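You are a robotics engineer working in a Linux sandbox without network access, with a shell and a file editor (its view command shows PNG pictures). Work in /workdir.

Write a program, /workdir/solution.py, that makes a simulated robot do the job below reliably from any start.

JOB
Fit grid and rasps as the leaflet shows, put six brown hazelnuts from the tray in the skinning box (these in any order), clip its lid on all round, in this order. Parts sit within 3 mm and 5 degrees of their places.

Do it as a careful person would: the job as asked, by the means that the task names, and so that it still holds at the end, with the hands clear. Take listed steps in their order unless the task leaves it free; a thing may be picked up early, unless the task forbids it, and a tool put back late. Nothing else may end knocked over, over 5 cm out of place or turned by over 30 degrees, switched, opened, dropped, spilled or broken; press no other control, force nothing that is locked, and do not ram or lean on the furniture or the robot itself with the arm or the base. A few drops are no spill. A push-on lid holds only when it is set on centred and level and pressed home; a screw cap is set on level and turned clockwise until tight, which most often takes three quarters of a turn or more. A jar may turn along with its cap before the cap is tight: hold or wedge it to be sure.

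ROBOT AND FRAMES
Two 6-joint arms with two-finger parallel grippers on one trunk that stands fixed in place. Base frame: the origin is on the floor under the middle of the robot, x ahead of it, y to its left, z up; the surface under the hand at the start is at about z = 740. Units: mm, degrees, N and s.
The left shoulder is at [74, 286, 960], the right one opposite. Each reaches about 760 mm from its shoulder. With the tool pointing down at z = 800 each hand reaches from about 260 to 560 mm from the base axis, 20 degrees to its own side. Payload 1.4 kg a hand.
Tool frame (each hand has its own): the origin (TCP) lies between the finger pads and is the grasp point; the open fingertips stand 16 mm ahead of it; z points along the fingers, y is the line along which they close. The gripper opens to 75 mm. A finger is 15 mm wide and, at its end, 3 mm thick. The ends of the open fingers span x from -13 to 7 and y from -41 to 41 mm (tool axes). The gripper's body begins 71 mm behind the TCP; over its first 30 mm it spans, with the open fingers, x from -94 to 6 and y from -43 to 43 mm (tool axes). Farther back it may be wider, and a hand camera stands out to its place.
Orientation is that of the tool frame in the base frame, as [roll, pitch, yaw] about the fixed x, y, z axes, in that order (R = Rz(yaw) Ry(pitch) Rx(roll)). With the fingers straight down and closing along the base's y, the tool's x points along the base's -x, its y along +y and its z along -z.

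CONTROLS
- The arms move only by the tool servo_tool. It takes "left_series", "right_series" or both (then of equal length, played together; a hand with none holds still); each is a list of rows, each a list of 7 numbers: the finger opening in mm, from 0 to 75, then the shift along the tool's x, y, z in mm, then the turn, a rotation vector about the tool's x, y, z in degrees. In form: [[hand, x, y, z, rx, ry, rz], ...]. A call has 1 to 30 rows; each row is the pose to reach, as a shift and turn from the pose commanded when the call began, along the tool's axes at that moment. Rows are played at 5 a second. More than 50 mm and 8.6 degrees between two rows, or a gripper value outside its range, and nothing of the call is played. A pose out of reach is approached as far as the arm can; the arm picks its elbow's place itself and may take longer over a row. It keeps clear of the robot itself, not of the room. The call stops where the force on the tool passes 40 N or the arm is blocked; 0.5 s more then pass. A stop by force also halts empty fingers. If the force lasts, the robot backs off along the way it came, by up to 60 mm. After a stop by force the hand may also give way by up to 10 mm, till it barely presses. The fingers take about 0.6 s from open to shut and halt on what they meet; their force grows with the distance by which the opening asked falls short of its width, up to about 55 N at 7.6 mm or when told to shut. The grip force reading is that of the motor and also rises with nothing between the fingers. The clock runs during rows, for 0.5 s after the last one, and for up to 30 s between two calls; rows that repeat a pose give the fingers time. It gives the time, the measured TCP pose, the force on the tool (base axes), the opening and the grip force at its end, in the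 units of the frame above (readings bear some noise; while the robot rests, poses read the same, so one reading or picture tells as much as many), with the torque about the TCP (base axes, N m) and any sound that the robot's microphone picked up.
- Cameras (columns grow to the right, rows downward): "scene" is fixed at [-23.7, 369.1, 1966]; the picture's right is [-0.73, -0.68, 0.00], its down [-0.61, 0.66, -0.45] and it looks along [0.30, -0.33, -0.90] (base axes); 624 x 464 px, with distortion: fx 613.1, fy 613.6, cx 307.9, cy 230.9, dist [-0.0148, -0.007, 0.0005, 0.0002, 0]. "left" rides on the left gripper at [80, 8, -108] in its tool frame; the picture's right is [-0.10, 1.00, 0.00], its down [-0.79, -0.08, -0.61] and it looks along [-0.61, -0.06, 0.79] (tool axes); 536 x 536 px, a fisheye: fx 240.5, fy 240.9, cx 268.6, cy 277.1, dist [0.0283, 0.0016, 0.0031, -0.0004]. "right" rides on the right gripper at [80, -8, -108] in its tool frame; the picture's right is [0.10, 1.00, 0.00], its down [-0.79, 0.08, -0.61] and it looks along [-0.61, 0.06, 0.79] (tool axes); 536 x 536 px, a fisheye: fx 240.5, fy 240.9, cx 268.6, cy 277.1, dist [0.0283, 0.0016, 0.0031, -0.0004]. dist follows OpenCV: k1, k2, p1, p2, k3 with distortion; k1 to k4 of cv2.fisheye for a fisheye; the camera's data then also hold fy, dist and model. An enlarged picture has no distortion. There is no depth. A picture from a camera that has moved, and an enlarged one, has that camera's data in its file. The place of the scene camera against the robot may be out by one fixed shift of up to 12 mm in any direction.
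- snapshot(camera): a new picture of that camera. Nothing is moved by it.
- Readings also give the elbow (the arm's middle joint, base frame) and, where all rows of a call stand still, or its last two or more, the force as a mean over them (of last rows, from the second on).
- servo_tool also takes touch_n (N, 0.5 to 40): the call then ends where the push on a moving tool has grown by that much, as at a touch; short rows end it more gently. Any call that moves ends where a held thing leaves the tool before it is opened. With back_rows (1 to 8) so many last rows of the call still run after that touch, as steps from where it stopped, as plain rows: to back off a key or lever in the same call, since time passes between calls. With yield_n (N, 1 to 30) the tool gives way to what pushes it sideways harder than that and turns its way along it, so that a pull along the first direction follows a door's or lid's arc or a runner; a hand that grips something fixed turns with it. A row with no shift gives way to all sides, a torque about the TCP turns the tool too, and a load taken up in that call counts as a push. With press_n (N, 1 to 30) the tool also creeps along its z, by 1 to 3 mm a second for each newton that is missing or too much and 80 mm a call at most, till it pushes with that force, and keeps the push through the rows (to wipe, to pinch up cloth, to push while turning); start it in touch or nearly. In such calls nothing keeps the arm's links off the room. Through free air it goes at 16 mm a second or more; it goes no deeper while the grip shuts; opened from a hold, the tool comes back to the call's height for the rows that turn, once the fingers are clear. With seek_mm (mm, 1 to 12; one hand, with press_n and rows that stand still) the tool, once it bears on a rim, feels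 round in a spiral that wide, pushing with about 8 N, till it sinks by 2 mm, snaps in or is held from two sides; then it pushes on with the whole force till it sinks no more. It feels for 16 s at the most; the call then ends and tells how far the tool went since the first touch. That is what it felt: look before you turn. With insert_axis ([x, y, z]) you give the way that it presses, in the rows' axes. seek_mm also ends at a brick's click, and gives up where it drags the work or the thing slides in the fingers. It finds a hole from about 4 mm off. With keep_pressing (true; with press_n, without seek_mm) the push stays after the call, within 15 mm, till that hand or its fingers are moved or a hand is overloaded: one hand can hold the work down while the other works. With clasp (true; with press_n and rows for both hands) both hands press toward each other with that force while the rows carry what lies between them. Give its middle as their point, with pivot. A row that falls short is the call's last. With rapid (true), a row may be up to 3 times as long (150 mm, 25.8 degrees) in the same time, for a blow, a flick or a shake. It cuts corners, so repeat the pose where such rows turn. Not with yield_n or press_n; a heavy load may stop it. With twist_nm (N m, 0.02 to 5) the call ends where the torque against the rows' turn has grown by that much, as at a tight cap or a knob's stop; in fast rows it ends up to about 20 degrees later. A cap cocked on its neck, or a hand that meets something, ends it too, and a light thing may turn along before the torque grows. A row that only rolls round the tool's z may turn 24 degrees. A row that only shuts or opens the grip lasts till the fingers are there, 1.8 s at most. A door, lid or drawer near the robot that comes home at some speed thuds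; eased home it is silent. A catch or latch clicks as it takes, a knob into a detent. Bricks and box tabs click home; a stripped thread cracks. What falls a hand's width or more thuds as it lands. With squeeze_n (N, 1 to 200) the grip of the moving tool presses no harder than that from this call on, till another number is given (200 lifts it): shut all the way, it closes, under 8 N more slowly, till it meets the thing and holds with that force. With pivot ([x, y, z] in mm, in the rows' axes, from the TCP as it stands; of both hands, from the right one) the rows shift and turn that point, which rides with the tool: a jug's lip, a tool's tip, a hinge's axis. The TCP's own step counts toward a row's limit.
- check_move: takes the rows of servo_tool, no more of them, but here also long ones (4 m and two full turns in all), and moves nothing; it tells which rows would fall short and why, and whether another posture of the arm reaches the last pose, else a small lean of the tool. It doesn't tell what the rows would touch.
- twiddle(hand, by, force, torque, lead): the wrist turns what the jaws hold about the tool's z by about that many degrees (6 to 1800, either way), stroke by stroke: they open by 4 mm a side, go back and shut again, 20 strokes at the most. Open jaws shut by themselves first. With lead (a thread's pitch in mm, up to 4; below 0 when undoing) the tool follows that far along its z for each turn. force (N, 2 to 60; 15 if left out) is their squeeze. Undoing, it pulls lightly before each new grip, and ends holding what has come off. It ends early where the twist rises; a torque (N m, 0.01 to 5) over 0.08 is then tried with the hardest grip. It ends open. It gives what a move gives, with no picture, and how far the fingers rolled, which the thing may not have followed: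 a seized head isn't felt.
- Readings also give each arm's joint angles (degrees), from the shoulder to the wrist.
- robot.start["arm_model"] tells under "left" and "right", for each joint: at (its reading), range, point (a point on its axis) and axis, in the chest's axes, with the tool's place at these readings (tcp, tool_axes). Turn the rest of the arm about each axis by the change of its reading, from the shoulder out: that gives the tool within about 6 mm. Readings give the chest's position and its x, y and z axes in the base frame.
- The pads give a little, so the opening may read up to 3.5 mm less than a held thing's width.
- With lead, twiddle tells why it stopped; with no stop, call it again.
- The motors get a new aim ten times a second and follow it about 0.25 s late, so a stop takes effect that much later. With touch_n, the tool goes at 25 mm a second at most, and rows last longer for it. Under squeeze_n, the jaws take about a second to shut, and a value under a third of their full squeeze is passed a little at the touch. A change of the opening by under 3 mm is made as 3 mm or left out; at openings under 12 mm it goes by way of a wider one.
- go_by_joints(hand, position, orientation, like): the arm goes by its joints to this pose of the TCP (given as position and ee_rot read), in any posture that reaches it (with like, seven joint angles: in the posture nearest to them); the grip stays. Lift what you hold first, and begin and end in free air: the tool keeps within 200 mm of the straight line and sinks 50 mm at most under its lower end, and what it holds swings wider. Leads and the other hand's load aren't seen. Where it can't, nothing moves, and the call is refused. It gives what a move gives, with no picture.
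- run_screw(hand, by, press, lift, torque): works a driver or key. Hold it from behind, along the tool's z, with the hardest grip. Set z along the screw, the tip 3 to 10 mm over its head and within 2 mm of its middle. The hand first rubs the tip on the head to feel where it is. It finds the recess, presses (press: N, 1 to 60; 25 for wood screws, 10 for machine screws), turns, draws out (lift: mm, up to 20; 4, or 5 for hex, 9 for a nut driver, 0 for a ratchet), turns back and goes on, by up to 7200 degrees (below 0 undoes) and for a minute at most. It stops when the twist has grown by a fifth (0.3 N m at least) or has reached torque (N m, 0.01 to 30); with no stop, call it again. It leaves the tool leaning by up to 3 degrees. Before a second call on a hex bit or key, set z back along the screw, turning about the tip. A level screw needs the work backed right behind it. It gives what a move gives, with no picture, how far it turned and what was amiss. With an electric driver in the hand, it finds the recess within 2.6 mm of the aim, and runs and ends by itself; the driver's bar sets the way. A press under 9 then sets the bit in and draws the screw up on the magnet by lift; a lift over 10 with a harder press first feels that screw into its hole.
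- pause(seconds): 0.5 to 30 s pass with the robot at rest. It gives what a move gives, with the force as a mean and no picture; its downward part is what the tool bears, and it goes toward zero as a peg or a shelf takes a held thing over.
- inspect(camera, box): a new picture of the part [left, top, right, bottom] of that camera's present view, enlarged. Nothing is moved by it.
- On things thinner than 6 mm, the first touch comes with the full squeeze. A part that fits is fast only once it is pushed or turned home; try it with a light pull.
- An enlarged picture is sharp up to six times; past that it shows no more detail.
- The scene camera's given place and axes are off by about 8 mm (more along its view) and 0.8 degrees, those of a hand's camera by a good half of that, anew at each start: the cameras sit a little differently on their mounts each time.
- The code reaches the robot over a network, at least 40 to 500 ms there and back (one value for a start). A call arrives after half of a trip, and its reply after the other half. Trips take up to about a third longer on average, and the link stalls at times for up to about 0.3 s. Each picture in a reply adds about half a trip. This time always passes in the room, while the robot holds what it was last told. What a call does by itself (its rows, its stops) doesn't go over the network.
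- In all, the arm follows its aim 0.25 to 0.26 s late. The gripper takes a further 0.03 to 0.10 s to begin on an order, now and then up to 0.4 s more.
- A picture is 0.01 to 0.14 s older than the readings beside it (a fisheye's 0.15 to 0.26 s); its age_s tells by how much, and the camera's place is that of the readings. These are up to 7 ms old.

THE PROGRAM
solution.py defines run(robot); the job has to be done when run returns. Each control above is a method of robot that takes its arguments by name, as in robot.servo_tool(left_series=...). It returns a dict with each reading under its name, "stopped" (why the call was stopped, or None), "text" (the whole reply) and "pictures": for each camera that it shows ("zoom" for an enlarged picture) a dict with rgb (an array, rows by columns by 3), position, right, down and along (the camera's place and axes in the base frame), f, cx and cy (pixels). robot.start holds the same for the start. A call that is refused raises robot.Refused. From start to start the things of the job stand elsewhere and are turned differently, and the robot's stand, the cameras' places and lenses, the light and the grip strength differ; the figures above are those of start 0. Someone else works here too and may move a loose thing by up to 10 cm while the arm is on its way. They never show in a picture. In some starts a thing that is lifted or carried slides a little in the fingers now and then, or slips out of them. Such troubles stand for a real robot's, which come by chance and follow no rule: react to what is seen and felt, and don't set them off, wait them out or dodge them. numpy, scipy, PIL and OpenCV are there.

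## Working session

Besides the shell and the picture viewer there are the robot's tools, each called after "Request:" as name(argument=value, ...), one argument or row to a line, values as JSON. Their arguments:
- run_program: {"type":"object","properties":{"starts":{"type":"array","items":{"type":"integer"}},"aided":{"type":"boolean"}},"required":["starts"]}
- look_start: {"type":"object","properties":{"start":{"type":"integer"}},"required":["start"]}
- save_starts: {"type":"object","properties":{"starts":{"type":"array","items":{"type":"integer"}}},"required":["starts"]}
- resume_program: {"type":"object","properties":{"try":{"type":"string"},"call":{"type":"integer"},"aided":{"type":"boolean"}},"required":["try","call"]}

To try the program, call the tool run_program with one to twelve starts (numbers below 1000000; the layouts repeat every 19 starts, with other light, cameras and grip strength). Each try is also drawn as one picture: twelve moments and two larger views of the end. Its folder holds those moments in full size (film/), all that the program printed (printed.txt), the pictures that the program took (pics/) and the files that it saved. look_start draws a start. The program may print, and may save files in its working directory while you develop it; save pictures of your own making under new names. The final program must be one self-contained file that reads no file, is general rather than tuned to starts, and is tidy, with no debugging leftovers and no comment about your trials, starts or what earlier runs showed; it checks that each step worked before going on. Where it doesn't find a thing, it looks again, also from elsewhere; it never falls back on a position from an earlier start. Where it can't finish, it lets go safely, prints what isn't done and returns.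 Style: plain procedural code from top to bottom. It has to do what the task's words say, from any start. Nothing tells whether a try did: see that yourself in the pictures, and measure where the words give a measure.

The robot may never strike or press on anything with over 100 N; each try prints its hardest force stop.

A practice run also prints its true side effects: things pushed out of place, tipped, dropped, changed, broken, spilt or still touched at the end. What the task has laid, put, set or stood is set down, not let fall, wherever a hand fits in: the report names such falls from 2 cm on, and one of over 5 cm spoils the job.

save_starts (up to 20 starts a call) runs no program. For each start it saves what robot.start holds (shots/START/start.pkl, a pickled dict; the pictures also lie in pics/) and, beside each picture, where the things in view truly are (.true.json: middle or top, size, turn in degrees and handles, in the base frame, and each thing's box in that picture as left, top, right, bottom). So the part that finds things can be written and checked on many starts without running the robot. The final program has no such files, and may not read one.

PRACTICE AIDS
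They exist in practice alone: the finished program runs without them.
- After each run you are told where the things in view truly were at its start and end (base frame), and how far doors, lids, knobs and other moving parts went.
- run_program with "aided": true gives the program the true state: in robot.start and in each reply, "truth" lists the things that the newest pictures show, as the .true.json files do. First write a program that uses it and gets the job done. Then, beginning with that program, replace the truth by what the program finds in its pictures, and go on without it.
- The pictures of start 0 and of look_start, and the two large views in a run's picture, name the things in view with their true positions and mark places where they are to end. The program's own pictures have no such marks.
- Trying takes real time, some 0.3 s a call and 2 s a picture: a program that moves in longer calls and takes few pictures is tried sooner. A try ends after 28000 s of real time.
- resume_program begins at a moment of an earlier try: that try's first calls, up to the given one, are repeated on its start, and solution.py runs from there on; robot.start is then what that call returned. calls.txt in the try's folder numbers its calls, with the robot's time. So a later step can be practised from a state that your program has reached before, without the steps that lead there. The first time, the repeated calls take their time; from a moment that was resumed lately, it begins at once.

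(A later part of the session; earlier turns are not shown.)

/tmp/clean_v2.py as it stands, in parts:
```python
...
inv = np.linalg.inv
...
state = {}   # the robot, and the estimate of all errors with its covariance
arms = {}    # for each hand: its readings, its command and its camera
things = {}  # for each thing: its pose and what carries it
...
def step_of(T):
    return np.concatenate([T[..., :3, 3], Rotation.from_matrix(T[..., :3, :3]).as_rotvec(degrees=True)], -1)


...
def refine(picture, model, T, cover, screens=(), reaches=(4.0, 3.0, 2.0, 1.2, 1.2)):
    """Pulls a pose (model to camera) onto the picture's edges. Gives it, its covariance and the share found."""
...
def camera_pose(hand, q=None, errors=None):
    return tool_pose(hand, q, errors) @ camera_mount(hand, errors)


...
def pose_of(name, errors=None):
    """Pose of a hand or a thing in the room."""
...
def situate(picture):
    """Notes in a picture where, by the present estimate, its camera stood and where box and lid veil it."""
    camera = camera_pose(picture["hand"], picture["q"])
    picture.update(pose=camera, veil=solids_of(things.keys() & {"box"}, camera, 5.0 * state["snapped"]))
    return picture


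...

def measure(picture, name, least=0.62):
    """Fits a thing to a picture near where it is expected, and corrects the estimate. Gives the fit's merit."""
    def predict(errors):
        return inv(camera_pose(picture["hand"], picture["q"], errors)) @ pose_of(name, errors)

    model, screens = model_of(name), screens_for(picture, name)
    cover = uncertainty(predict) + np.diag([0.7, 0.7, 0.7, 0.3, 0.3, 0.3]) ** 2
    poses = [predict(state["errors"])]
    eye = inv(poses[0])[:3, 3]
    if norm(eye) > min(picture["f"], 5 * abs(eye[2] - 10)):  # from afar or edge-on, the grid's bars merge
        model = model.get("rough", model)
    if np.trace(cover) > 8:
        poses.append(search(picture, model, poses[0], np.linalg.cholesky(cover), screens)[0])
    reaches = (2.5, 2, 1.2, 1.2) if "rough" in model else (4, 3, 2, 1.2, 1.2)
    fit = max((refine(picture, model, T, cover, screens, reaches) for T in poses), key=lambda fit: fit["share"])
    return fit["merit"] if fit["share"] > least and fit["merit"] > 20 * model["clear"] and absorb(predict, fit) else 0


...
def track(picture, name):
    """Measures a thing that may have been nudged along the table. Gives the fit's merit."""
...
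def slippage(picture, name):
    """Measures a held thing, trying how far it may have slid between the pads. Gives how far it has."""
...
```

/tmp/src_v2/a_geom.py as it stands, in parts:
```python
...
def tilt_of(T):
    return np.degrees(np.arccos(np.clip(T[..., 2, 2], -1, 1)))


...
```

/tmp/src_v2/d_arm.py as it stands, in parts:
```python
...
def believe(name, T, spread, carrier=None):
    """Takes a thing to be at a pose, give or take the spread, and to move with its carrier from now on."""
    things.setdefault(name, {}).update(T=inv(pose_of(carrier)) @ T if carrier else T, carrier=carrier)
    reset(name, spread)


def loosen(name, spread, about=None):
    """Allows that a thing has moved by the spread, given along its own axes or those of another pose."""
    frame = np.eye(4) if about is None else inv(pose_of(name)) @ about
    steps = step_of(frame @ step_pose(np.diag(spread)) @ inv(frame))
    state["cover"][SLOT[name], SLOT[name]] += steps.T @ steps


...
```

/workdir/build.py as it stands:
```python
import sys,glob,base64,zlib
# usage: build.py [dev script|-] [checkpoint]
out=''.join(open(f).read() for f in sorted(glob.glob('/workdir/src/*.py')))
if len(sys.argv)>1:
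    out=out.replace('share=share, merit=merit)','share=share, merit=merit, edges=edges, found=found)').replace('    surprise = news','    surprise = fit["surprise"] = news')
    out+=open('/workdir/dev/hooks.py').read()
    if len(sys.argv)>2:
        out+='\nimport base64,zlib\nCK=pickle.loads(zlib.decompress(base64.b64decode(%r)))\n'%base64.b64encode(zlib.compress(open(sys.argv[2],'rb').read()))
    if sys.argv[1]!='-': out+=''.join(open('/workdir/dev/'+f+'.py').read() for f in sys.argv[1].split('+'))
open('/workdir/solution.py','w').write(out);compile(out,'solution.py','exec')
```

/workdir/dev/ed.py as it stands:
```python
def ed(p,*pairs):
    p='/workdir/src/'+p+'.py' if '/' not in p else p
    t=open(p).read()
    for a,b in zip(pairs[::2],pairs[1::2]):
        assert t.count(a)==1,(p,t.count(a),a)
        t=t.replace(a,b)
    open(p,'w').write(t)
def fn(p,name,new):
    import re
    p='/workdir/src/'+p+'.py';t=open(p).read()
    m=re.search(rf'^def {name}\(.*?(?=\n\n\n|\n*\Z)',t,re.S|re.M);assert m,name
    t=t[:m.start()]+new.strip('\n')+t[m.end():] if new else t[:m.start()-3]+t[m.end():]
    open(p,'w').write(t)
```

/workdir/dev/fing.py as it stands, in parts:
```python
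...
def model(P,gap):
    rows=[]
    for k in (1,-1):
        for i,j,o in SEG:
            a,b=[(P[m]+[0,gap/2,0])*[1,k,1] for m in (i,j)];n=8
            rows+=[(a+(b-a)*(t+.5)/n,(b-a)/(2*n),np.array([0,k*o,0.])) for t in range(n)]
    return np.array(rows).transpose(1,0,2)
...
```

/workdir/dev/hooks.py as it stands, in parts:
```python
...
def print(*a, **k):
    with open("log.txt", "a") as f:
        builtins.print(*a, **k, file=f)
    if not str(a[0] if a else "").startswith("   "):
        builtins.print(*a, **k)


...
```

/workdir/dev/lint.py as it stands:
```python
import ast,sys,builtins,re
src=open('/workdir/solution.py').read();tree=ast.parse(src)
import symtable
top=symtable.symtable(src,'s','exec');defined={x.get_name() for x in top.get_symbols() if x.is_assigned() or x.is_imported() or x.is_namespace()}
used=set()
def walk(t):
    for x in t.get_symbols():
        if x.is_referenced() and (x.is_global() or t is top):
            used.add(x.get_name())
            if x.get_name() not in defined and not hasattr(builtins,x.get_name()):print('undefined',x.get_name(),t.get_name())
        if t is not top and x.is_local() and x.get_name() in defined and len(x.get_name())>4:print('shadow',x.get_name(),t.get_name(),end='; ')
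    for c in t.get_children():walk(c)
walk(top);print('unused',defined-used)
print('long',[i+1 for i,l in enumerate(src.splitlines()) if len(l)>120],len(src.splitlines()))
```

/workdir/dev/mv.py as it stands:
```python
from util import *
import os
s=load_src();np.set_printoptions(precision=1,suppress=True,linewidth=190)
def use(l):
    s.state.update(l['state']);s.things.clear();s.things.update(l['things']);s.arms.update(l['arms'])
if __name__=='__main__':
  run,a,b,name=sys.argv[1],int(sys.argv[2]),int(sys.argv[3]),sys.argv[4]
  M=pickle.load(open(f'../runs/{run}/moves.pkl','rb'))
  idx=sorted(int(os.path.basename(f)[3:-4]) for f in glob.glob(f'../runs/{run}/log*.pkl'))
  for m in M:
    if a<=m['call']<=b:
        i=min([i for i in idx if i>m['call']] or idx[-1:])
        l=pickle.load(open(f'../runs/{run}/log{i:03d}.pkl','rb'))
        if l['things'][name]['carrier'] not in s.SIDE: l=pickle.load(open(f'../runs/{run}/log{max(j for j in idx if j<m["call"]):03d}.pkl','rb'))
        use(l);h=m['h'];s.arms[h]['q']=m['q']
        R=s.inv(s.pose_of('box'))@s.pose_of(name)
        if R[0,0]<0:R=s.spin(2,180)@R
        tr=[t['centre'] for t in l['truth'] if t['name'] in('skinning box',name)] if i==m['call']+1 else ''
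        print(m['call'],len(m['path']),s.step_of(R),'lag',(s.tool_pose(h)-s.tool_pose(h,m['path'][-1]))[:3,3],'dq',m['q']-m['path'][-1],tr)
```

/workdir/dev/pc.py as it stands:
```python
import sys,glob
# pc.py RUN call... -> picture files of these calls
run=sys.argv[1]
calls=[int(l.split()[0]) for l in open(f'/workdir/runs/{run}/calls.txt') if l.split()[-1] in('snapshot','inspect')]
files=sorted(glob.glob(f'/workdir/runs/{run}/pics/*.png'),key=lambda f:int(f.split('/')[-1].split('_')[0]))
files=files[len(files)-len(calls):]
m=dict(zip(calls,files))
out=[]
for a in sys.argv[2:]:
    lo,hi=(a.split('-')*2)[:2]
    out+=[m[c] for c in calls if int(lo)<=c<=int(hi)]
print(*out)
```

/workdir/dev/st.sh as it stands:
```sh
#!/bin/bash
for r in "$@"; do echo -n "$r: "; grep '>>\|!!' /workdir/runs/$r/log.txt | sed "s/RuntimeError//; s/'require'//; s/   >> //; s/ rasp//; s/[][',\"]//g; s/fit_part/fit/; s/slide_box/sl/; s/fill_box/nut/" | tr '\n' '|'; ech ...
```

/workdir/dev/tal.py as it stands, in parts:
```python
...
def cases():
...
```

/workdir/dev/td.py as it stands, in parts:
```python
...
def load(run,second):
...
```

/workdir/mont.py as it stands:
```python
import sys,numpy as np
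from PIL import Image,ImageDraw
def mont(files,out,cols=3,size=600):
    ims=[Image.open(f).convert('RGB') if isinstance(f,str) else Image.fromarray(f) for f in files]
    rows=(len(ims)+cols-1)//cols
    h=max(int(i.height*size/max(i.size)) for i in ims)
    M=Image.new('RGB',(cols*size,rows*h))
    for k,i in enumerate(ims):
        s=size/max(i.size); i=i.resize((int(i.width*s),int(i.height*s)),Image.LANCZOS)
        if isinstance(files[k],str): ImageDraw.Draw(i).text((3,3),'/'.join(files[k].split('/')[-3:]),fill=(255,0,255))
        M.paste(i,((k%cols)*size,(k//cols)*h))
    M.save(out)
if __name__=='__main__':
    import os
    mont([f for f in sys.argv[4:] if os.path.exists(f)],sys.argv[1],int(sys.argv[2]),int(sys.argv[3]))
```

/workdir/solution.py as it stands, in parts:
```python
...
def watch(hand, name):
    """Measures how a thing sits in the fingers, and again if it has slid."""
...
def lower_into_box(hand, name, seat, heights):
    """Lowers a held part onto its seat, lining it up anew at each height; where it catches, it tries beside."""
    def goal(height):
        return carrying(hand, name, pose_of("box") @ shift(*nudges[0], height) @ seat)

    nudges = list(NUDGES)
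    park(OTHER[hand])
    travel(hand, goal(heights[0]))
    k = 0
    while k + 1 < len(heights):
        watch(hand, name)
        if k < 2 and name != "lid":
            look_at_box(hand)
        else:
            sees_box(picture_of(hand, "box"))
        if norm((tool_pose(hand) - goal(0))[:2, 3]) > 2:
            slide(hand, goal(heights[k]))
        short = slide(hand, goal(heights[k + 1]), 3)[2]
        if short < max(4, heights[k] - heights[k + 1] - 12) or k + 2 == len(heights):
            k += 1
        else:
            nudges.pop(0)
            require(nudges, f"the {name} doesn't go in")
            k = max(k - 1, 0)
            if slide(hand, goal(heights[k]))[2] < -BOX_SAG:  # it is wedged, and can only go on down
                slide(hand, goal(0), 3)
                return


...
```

```bash
cd /workdir/dev; python3 - <<'E'
from ed import *
ed('g_look','''    reaches = (2.5, 2, 1.2, 1.2) if "rough" in model else (4, 3, 2, 1.2, 1.2)
    fit = max((refine(picture, model, T, cover, screens, reaches) for T in poses), key=lambda fit: fit["share"])
''','''    fit = max((fit_model(picture, model, T, cover, screens) for T in poses), key=lambda fit: fit["rank"])
''','''def measure(picture, name, least=0.62):''','''def fit_model(picture, model, T, cover, screens):
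    """A fit and its rank. The grid's bars also fit when they are out of step, so its outline has a say as well."""
    fit = refine(picture, model, T, cover, screens, (2.5, 2, 1.2, 1.2) if "rough" in model else (4, 3, 2, 1.2, 1.2))
    outline = 1.0
    if "rough" in model and fit["merit"]:
        outline = max(0.5, refine(picture, model["rough"], fit["T"], 1e-4 * np.eye(6), screens, (1.2,))["share"])
    return dict(fit, rank=outline * fit["share"], merit=outline * fit["merit"])


def measure(picture, name, least=0.62):''')
E
grep -n "def load_src" -A10 util.py; cat > tal3.py <<'E'
from tal import *
import types
old=types.ModuleType('old');exec(open('/tmp/clean_v2.py').read(),old.__dict__)
def two(c):
    run,n=c
    l=pickle.load(open(f'../runs/{run}/log{n:03d}.pkl','rb'))
    if 'grid' not in l['things']: return None
    p=l['pic'];p['float']=p['rgb'].astype(np.float32);out=[]
    for m in (old,s):
        k=copy.deepcopy({k:l[k] for k in('state','things','arms')})
        m.state.update(k['state']);m.things.clear();m.things.update(k['things']);m.arms.update(k['arms']);m.situate(p)
        try: ok=(m.slippage(p,'grid'),1)[1] if m.things['grid']['carrier'] in m.SIDE else m.track(p,'grid')
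        except RuntimeError: ok=0
        out.append((ok,m.inv(m.camera_pose(p['hand']))@m.pose_of('grid')))
    return run,n,m.things['grid']['carrier'],out[0][0],out[1][0],s.step_of(s.inv(out[0][1])@out[1][1])
with Pool(2) as P: R=[r for r in P.map(two,list(cases()),4) if r]
print(len(R))
for r in R:
    if abs(r[5]).max()>1.2 or bool(r[3])!=bool(r[4]): print(r[0],r[1],r[2],round(r[3]),round(r[4]),r[5])
E
OMP_NUM_THREADS=1 timeout 570 python3 tal3.py | tail -40
```

```text
31:def load_src(names=None):
32-    import types
33-    m=types.ModuleType('sol')
34-    for f in sorted(glob.glob('/workdir/src/*.py')):
35-        exec(compile(open(f).read(),f,'exec'),m.__dict__)
36-    return m
37-def draw_fit(s,p,fits,k=1.5):
38-    im=cv2.resize(p['rgb'],None,fx=k,fy=k,interpolation=cv2.INTER_CUBIC)
39-    for f in fits:
40-        if 'edges' not in f: continue
41-        e=f['edges']
580
031_start41 68 None 236 404 [ 0.  -3.4 -0.   0.   0.  -0. ]
033_start0 110 None 128 338 [ 0.2  3.3  0.4 -1.3 -0.2  0.6]
033_start0 116 right 1 1 [ 0.   2.7  0.2 -0.9 -0.1  0.2]
034_start1 137 box 165 256 [ 0.6  2.2  0.6 -0.5 -0.1  0.5]
034_start17 67 None 263 397 [-0.  -3.2  0.1 -0.2  0.  -0. ]
034_start17 73 right 1 1 [-0.   4.  -0.1  0.7 -0.   0.1]
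034_start5 204 box 23 15 [ -8.8 -24.8   0.2  -0.2  -0.7 -17. ]
034_start5 247 box 9 0 [  2.7 -17.5  -2.9  -0.3  -0.2  -0.5]
034_start5 283 box 114 58 [-1.1 -0.1 -0.2  0.2  0.1 -2.3]
038_start18 87 right 1 1 [ 0.5 -4.1  0.5  1.  -0.1 -0.3]
038_start18 88 right 1 1 [ 0.1 -4.2  0.6  1.6 -0.2 -0.2]
038_start18 93 right 1 1 [ 0.2 -4.7  0.6  1.1 -1.2 -0.9]
038_start18 98 right 1 1 [ 0.7 -4.4  0.   0.7 -1.7 -0.9]
038_start18 101 right 1 1 [ 0.7 -5.3  0.8  0.7 -1.3 -0.3]
044_start112 66 None 186 114 [ 0.   4.5 -0.6  1.  -0.1  0. ]
044_start112 72 right 1 1 [ 0.   4.5 -0.4  1.4 -0.   0.1]
044_start112 74 right 1 1 [-0.   3.8  0.1 -0.4 -0.  -0.1]
044_start112 77 right 1 1 [-0.   3.8  0.1 -0.4 -0.  -0.1]
044_start112 80 right 1 1 [-0.   3.8  0.1 -0.4  0.  -0.1]
044_start112 87 right 1 1 [ 0.   3.9  0.1 -0.3  0.1 -0.1]
044_start112 91 right 1 1 [-0.   3.9  0.1 -0.3  0.1 -0.1]
044_start112 103 right 1 1 [-0.   3.7  0.1 -0.4  0.  -0.1]
```

```bash
cd /workdir; python3 mont.py v/a.png 3 480 $(python3 dev/pc.py 043_start112 54 184 192) $(python3 dev/pc.py 043_start109 165-183 | tr ' ' '\n' | tail -3); sed -n '160,184p' runs/043_start109/calls.txt | awk '{printf "%s:%s%s ", $1,int($2),substr($4,1,2)}'
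```

```text
160:316in 161:318se 162:319se 163:321se 164:322se 165:324se 166:325in 167:325in 168:335se 169:336se 170:338se 171:340se 172:341se 173:342se 174:344se 175:346se 176:349se 177:349in 178:351se 179:352se 180:355se 181:356se 182:358se 183:361se 184:361sn 
```

View /workdir/v/a.png

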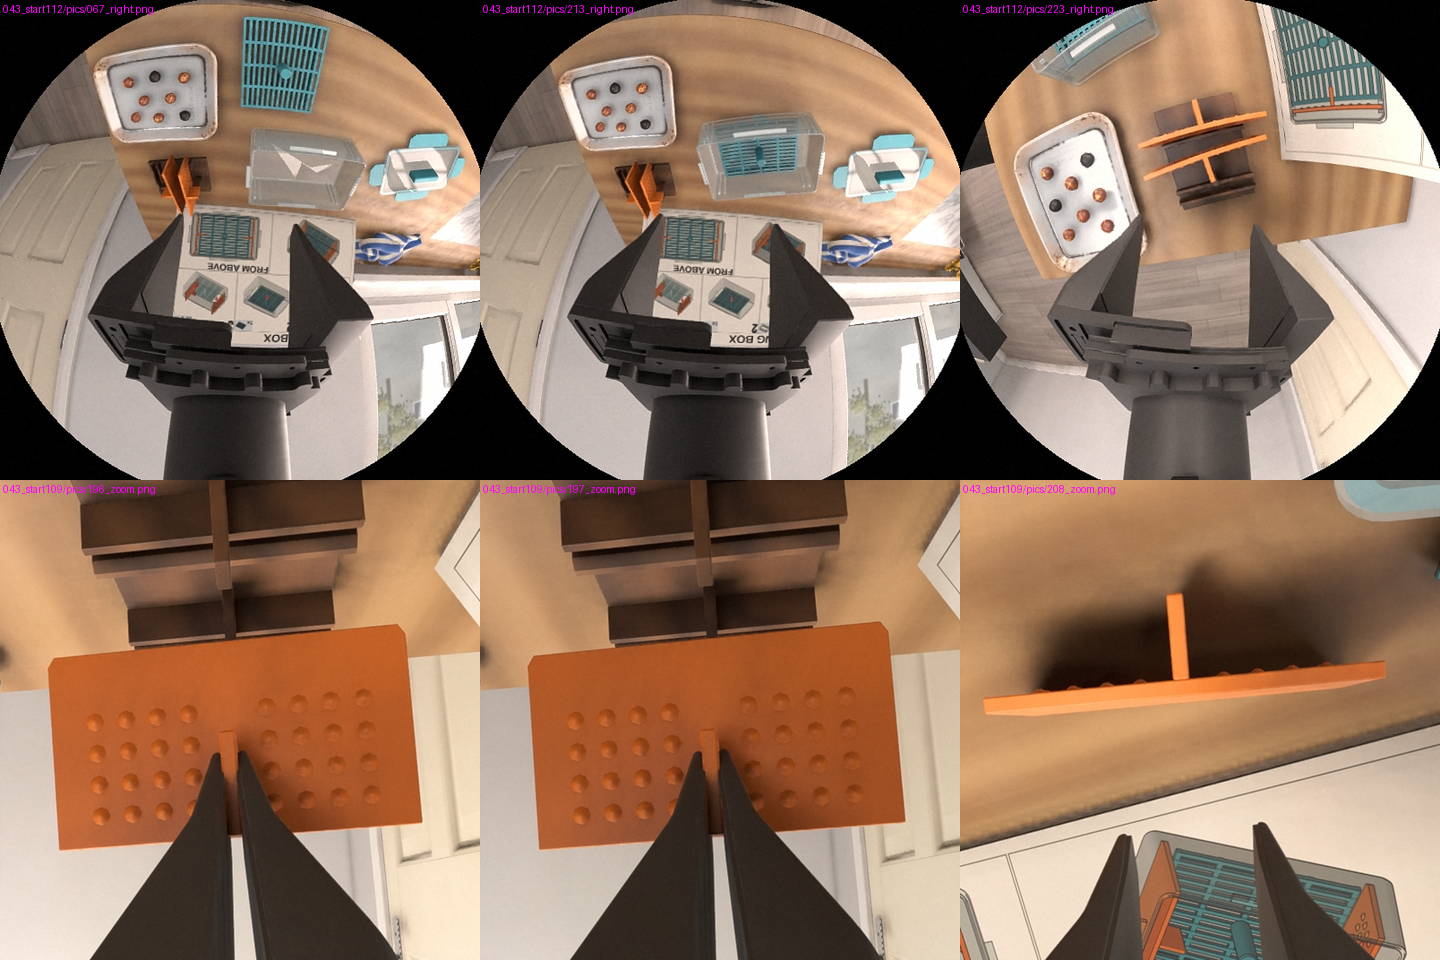

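```bash
cd /workdir/dev; cat > x9.py <<'E'
from mv import *
import json
from PIL import Image
def L(n):
    l=pickle.load(open(f'../runs/044_start112/log{n:03d}.pkl','rb'));use(l);p=l['pic'];p['float']=p['rgb'].astype(np.float32);return s.situate(p)
p=L(111);s.slippage(p,'grid');good=s.inv(s.camera_pose('right'))@s.pose_of('grid')
_m=s.measure
def m(p,n,*a):
    r=_m(p,n,*a);print('   ',round(r),s.step_of(s.inv(good)@s.inv(s.camera_pose('right'))@s.pose_of('grid')).round(),end='');return r
s.measure=m
for n,f in ((114,None),(117,None),(120,None),(120,'180'),(120,'181')):
  for fix in (1,0):
    p=L(n)
    if f:
        j=json.load(open(f'../runs/043_start112/pics/{f}_zoom.json'))
        p.update({k:j[k] for k in('f','cx','cy')});p['rgb']=np.array(Image.open(f'../runs/043_start112/pics/{f}_zoom.png').convert('RGB'));p['float']=p['rgb'].astype(np.float32)
        for k in ('teal',):p.pop(k,None)
    if fix: s.believe('grid',s.camera_pose('right')@good,0.2*s.FREE,'right')
    print(n,f,fix,end='')
    try: print(' ->',round(s.slippage(p,'grid'),1))
    except RuntimeError as e: print(e)
E
python3 x9.py; grep -n "^def believe" -A16 ../src/d_arm.py; grep -n "^def absorb" -A18 ../src/d_arm.py
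```

```text
114 None 1    298 [ 0. -0.  0. -0. -0.  0.]    289 [ 0.  0.  0. -0.  0.  0.]    294 [ 0.  0.  0. -0. -0.  0.]    296 [ 0.  0.  0. -0. -0.  0.] -> 0.1
114 None 0    164 [ 0. -4. -0.  0. -0.  0.]    284 [ 0. -0. -0. -0. -0.  0.]    291 [ 0.  0.  0. -0. -0.  0.]    291 [ 0.  0.  0. -0. -0.  0.] -> 3.7
117 None 1    153 [ 0.  0. -0.  0.  0. -0.]    127 [ 0.  0. -0.  0.  0. -0.]    118 [ 0.  0. -0.  1.  0. -0.]    115 [ 0.  0. -0.  1.  0. -0.] -> 0.1
117 None 0    172 [ 0. -4. -0.  1. -0.  0.]    106 [-0. -4. -1.  1.  0. -0.]    77 [-1. -5. -1.  2.  0. -1.]    101 [ -2. -18.  -5.   6.   3.  -3.] -> 0.2
120 None 1    27 [-0.  1. -0.  1.  1.  0.]    26 [-0.  1. -0.  0.  1.  1.]    26 [ 0.  1. -0.  0.  1.  0.]    25 [ 0.  1. -0.  0.  1.  0.] -> 1.2
120 None 0    23 [-0. -3. -0.  3.  0.  0.]    26 [-1. -6. -2.  3.  1. -1.]    30 [-0. -6. -2.  3.  1. -2.]    31 [-0. -6. -2.  3.  1. -2.] -> 4.2
120 180 1    19 [-0.  0. -0.  1. -0.  0.]    21 [ 0.  2. -1.  2.  1. -0.]    20 [ 0. -3. -1.  5.  1. -2.]    19 [-1.  0. -0.  1. -2.  1.] -> 3.2
120 180 0    0 [ 0. -4. -0.  1. -0.  0.]    24 [ 0. -2. -0.  5.  1. -1.]    19 [ 0. -3. -1.  4.  1. -1.]    17 [ 0. -3. -1.  5.  1. -1.] -> 4.9
120 181 1    17 [ 0.  0. -0.  1. -1. -0.]    24 [-0.  2. -1.  2.  1.  0.]    18 [ 0. -3. -1.  5.  1. -1.]    16 [-0. -0. -1.  1. -1.  0.] -> 2.8
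120 181 0    0 [ 0. -4. -0.  1. -0.  0.]    23 [-0. -3. -0.  5.  1. -1.]    24 [ 0. -2.  0.  5.  1. -1.]    21 [ 0. -2.  0.  5.  1. -1.] -> 4.4
119:def believe(name, T, spread, carrier=None):
120-    """Takes a thing to be at a pose, give or take the spread, and to move with its carrier from now on."""
121-    things.setdefault(name, {}).update(T=inv(pose_of(carrier)) @ T if carrier else T, carrier=carrier)
122-    reset(name, spread)
123-
124-
125-def loosen(name, spread, about=None):
126-    """Allows that a thing has moved by the spread, given along its own axes or those of another pose."""
127-    frame = np.eye(4) if about is None else inv(pose_of(name)) @ about
128-    steps = step_of(frame @ step_pose(np.diag(spread)) @ inv(frame))
129-    state["cover"][SLOT[name], SLOT[name]] += steps.T @ steps
130-
131-
132-def forget_play(hand, kept):
133-    slot = SLOT[hand, "play"]
134-    state["errors"][slot] *= kept
135-    state["cover"][slot, :] *= kept
152:def absorb(predict, fit, limit=40.0):
153-    """Corrects the estimate by a fitted pose, unless the two disagree by more than chance allows."""
154-    afar = (norm(fit["T"][:3, 3]) / 300) ** 3 * np.diag([1, 1, 1, 0.2, 0.2, 0.2])
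155-    noise = 2 * fit["cover"] + np.diag([0.2, 0.2, 0.35, 0.15, 0.15, 0.08]) ** 2 + afar ** 2
156-    errors = state["errors"]
157-    for _ in range(3):
158-        miss, H = linearise(predict, errors, fit["T"])
159-        news = fit["bias"] - miss + H @ (errors - state["errors"])
160-        weight = inv(H @ state["cover"] @ H.T + noise)
161-        gain = state["cover"] @ H.T @ weight
162-        errors = state["errors"] + gain @ news
163-    surprise = news @ weight @ news
164-    if surprise < limit:
165-        cover = state["cover"] - gain @ H @ state["cover"]
166-        state.update(errors=errors, cover=(cover + cover.T) / 2)
167-    return surprise < limit
```

```bash
cd /workdir/dev; for r in ../runs/*/log.txt; do r=$(basename $(dirname $r)); if grep -q "put_down.*rasp" ../runs/$r/log.txt; then ./st.sh $r | tr '|' '\n' | grep -A2 put_down | cut -c1-60 | tr '\n' '|' | cut -c1-260; echo " <$r"; fi; done; echo; grep -B3 "!!.*rasp isn't where" ../runs/0{28,29,30,31}*/log.txt | cut -c9-120 | head -30
```

```text
119 put_down left first|129 sl|179 fit second|
 <028_start49
163 put_down right first|172 sl|   !! 174 (the first isnt where it was) fit fetch take close|--|221 put_down left first|229 sl|   !! 247 (the first isnt where it was) fit fetch take close|--|293 put_down left first|302 sl|   !! 304 (the first isnt where it was
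 <028_start60
141 put_down right first|150 sl|188 fit second|--|207 put_down right second|215 sl|   !! 219 (the second isnt where it was) fit fetch take clos|
 <028_start79
176 put_down right second|185 sl|   !! 190 (the second isnt where it was) fit fetch take clos|
 <031_start41
125 put_down left first|135 sl|187 fit second|
 <031_start68
143 put_down right first|152 sl|187 fit second|--|212 put_down right second|221 sl|   !! 225 (the second isnt where it was) fit fetch take clos|
 <031_start79
235 put_down right first|243 sl|278 fit second|
 <031_start98
293 put_down right second|301 sl|342 nut|
 <033_start12
189 put_down right first|198 sl|   !! 214 (the first isnt where it was) fit fetch take close|
 <033_start4
164 put_down left second|DROP second 165 568. 147. 776.|175 sl|
 <034_start14
127 put_down right first|DROP first 129 395. 148. 800.|139 sl|--|199 put_down right first|207 sl|245 fit second|
 <034_start17
159 put_down right first|168 sl|206 fit second|
 <034_start7
353 put_down right first|361 survey|392 fit first|
 <036_start1

028_start60/log.txt-   >> 172 slide_box
028_start60/log.txt-   174 r first rasp: NO 0.33/1 s-1 0.0 -0.0 0.0 -0.0 0.0 0.0
028_start60/log.txt-   174 r first rasp: NO 0.35/1 s-1 0.0 -0.0 0.0 -0.0 0.0 0.0
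028_start60/log.txt:   !! 174 RuntimeError("the first rasp isn't where it was") ['fit_part', 'fetch', 'take', 'c

028_start60/log.txt-   243 r box: ok 0.79/123 s10 0.1 0.5 1.0 -0.3 0.1 -0.9
028_start60/log.txt-   247 l first rasp: NO 0.05/0 s-1 -0.0 -0.0 -0.0 -0.0 -0.0 0.0
028_start60/log.txt-   247 l first rasp: NO 0.07/0 s-1 -0.0 -0.0 -0.0 -0.0 -0.0 0.0
028_start60/log.txt:   !! 247 RuntimeError("the first rasp isn't where it was") ['fit_part', 'fetch', 'take', 'c

028_start60/log.txt-   >> 302 slide_box
028_start60/log.txt-   304 l first rasp: NO 0.37/2 s-1 -0.0 -0.0 0.0 -0.0 -0.0 0.0
028_start60/log.txt-   304 l first rasp: NO 0.39/3 s-1 -0.0 -0.0 0.0 -0.0 -0.0 0.0
028_start60/log.txt:   !! 304 RuntimeError("the first rasp isn't where it was") ['fit_part', 'fetch', 'take', 'c

028_start79/log.txt-   >> 215 slide_box
028_start79/log.txt-   219 l second rasp: NO 0.37/3 s-1 0.0 0.0 0.0 -0.0 -0.0 -0.0
028_start79/log.txt-   219 l second rasp: NO 0.45/3 s-1 0.0 0.0 0.0 -0.0 -0.0 -0.0
028_start79/log.txt:   !! 219 RuntimeError("the second rasp isn't where it was") ['fit_part', 'fetch', 'take', '

031_start41/log.txt-   >> 185 slide_box
031_start41/log.txt-   190 l second rasp: NO 0.35/2 s-1 0.0 0.0 -0.0 -0.0 0.0 -0.0
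031_start41/log.txt-   190 l second rasp: NO 0.41/3 s-1 0.0 0.0 -0.0 -0.0 0.0 -0.0
031_start41/log.txt:   !! 190 RuntimeError("the second rasp isn't where it was") ['fit_part', 'fetch', 'take', '

031_start79/log.txt-   >> 221 slide_box
031_start79/log.txt-   225 l second rasp: NO 0.35/2 s-1 0.0 0.0 0.0 0.0 -0.0 0.0
031_start79/log.txt-   225 l second rasp: NO 0.37/2 s-1 0.0 0.0 0.0 0.0 -0.0 0.0
031_start79/log.txt:   !! 225 RuntimeError("the second rasp isn't where it was") ['fit_part', 'fetch', 'take', '
```

```bash
cd /workdir/dev; cat > x9.py <<'E'
from mv import *
for run,n,name in (('028_start60',174,'first'),('028_start60',304,'first'),('028_start79',219,'second'),('031_start41',190,'second'),('031_start79',225,'second'),('033_start4',214,'first')):
    name+=' rasp'
    l=pickle.load(open(f'../runs/{run}/log{n:03d}.pkl','rb'));use(l);p=l['pic'];p['float']=p['rgb'].astype(np.float32);s.state.setdefault('snapped',False);s.situate(p)
    T=s.pose_of(name); s.loosen(name,3*s.FREE); m=s.track(p,name)
    print(run,n,'tilt',round(float(s.tilt_of(T))),[(t['centre'][2],t.get('tilt')) for t in l['truth'] if t['name']=='rasp plate'],round(m),s.step_of(s.inv(T)@s.pose_of(name)))
E
python3 x9.py; grep -n "watch(hand, name)" ../src/i_steps.py
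```

```text
028_start60 174 tilt 2 [(768.0, 0), (749.0, 56)] 0 [ 0. -0.  0.  0. -0.  0.]
028_start60 304 tilt 1 [(768.0, 0), (752.0, 90)] 0 [ 0.  0.  0.  0. -0. -0.]
028_start79 219 tilt 1 [(759.0, 77), (772.0, 0)] 0 [ 0. -0.  0.  0. -0.  0.]
031_start41 190 tilt 1 [(749.0, 56), (772.0, 0)] 0 [ 0. -0.  0.  0.  0. -0.]
031_start79 225 tilt 1 [(757.0, 86), (772.0, 0)] 0 [ 0. -0. -0.  0. -0.  0.]
033_start4 214 tilt 92 [(776.0, 0), (756.0, 96)] 0 [ 0.  0.  0. -0. -0. -0.]
158:    watch(hand, name)
175:def watch(hand, name):
221:            watch(hand, name)
377:        watch(hand, name)
```

```bash
cd /workdir/dev; python3 - <<'E'
from ed import *
ed('i_steps','''    while k + 1 < len(heights):
        watch(hand, name)
''','''    while k + 1 < len(heights):
        if name != "grid" or heights[k] > 30:  # lower down, the box's wall veils the grid
            watch(hand, name)
''')
E
cd ..; python3 build.py; python3 dev/lint.py; cp solution.py /tmp/clean_v3.py; diff /tmp/clean_v2.py solution.py | grep -c '^[<>]'
```

```text
unused {'run'}
long [] 2116
17
```

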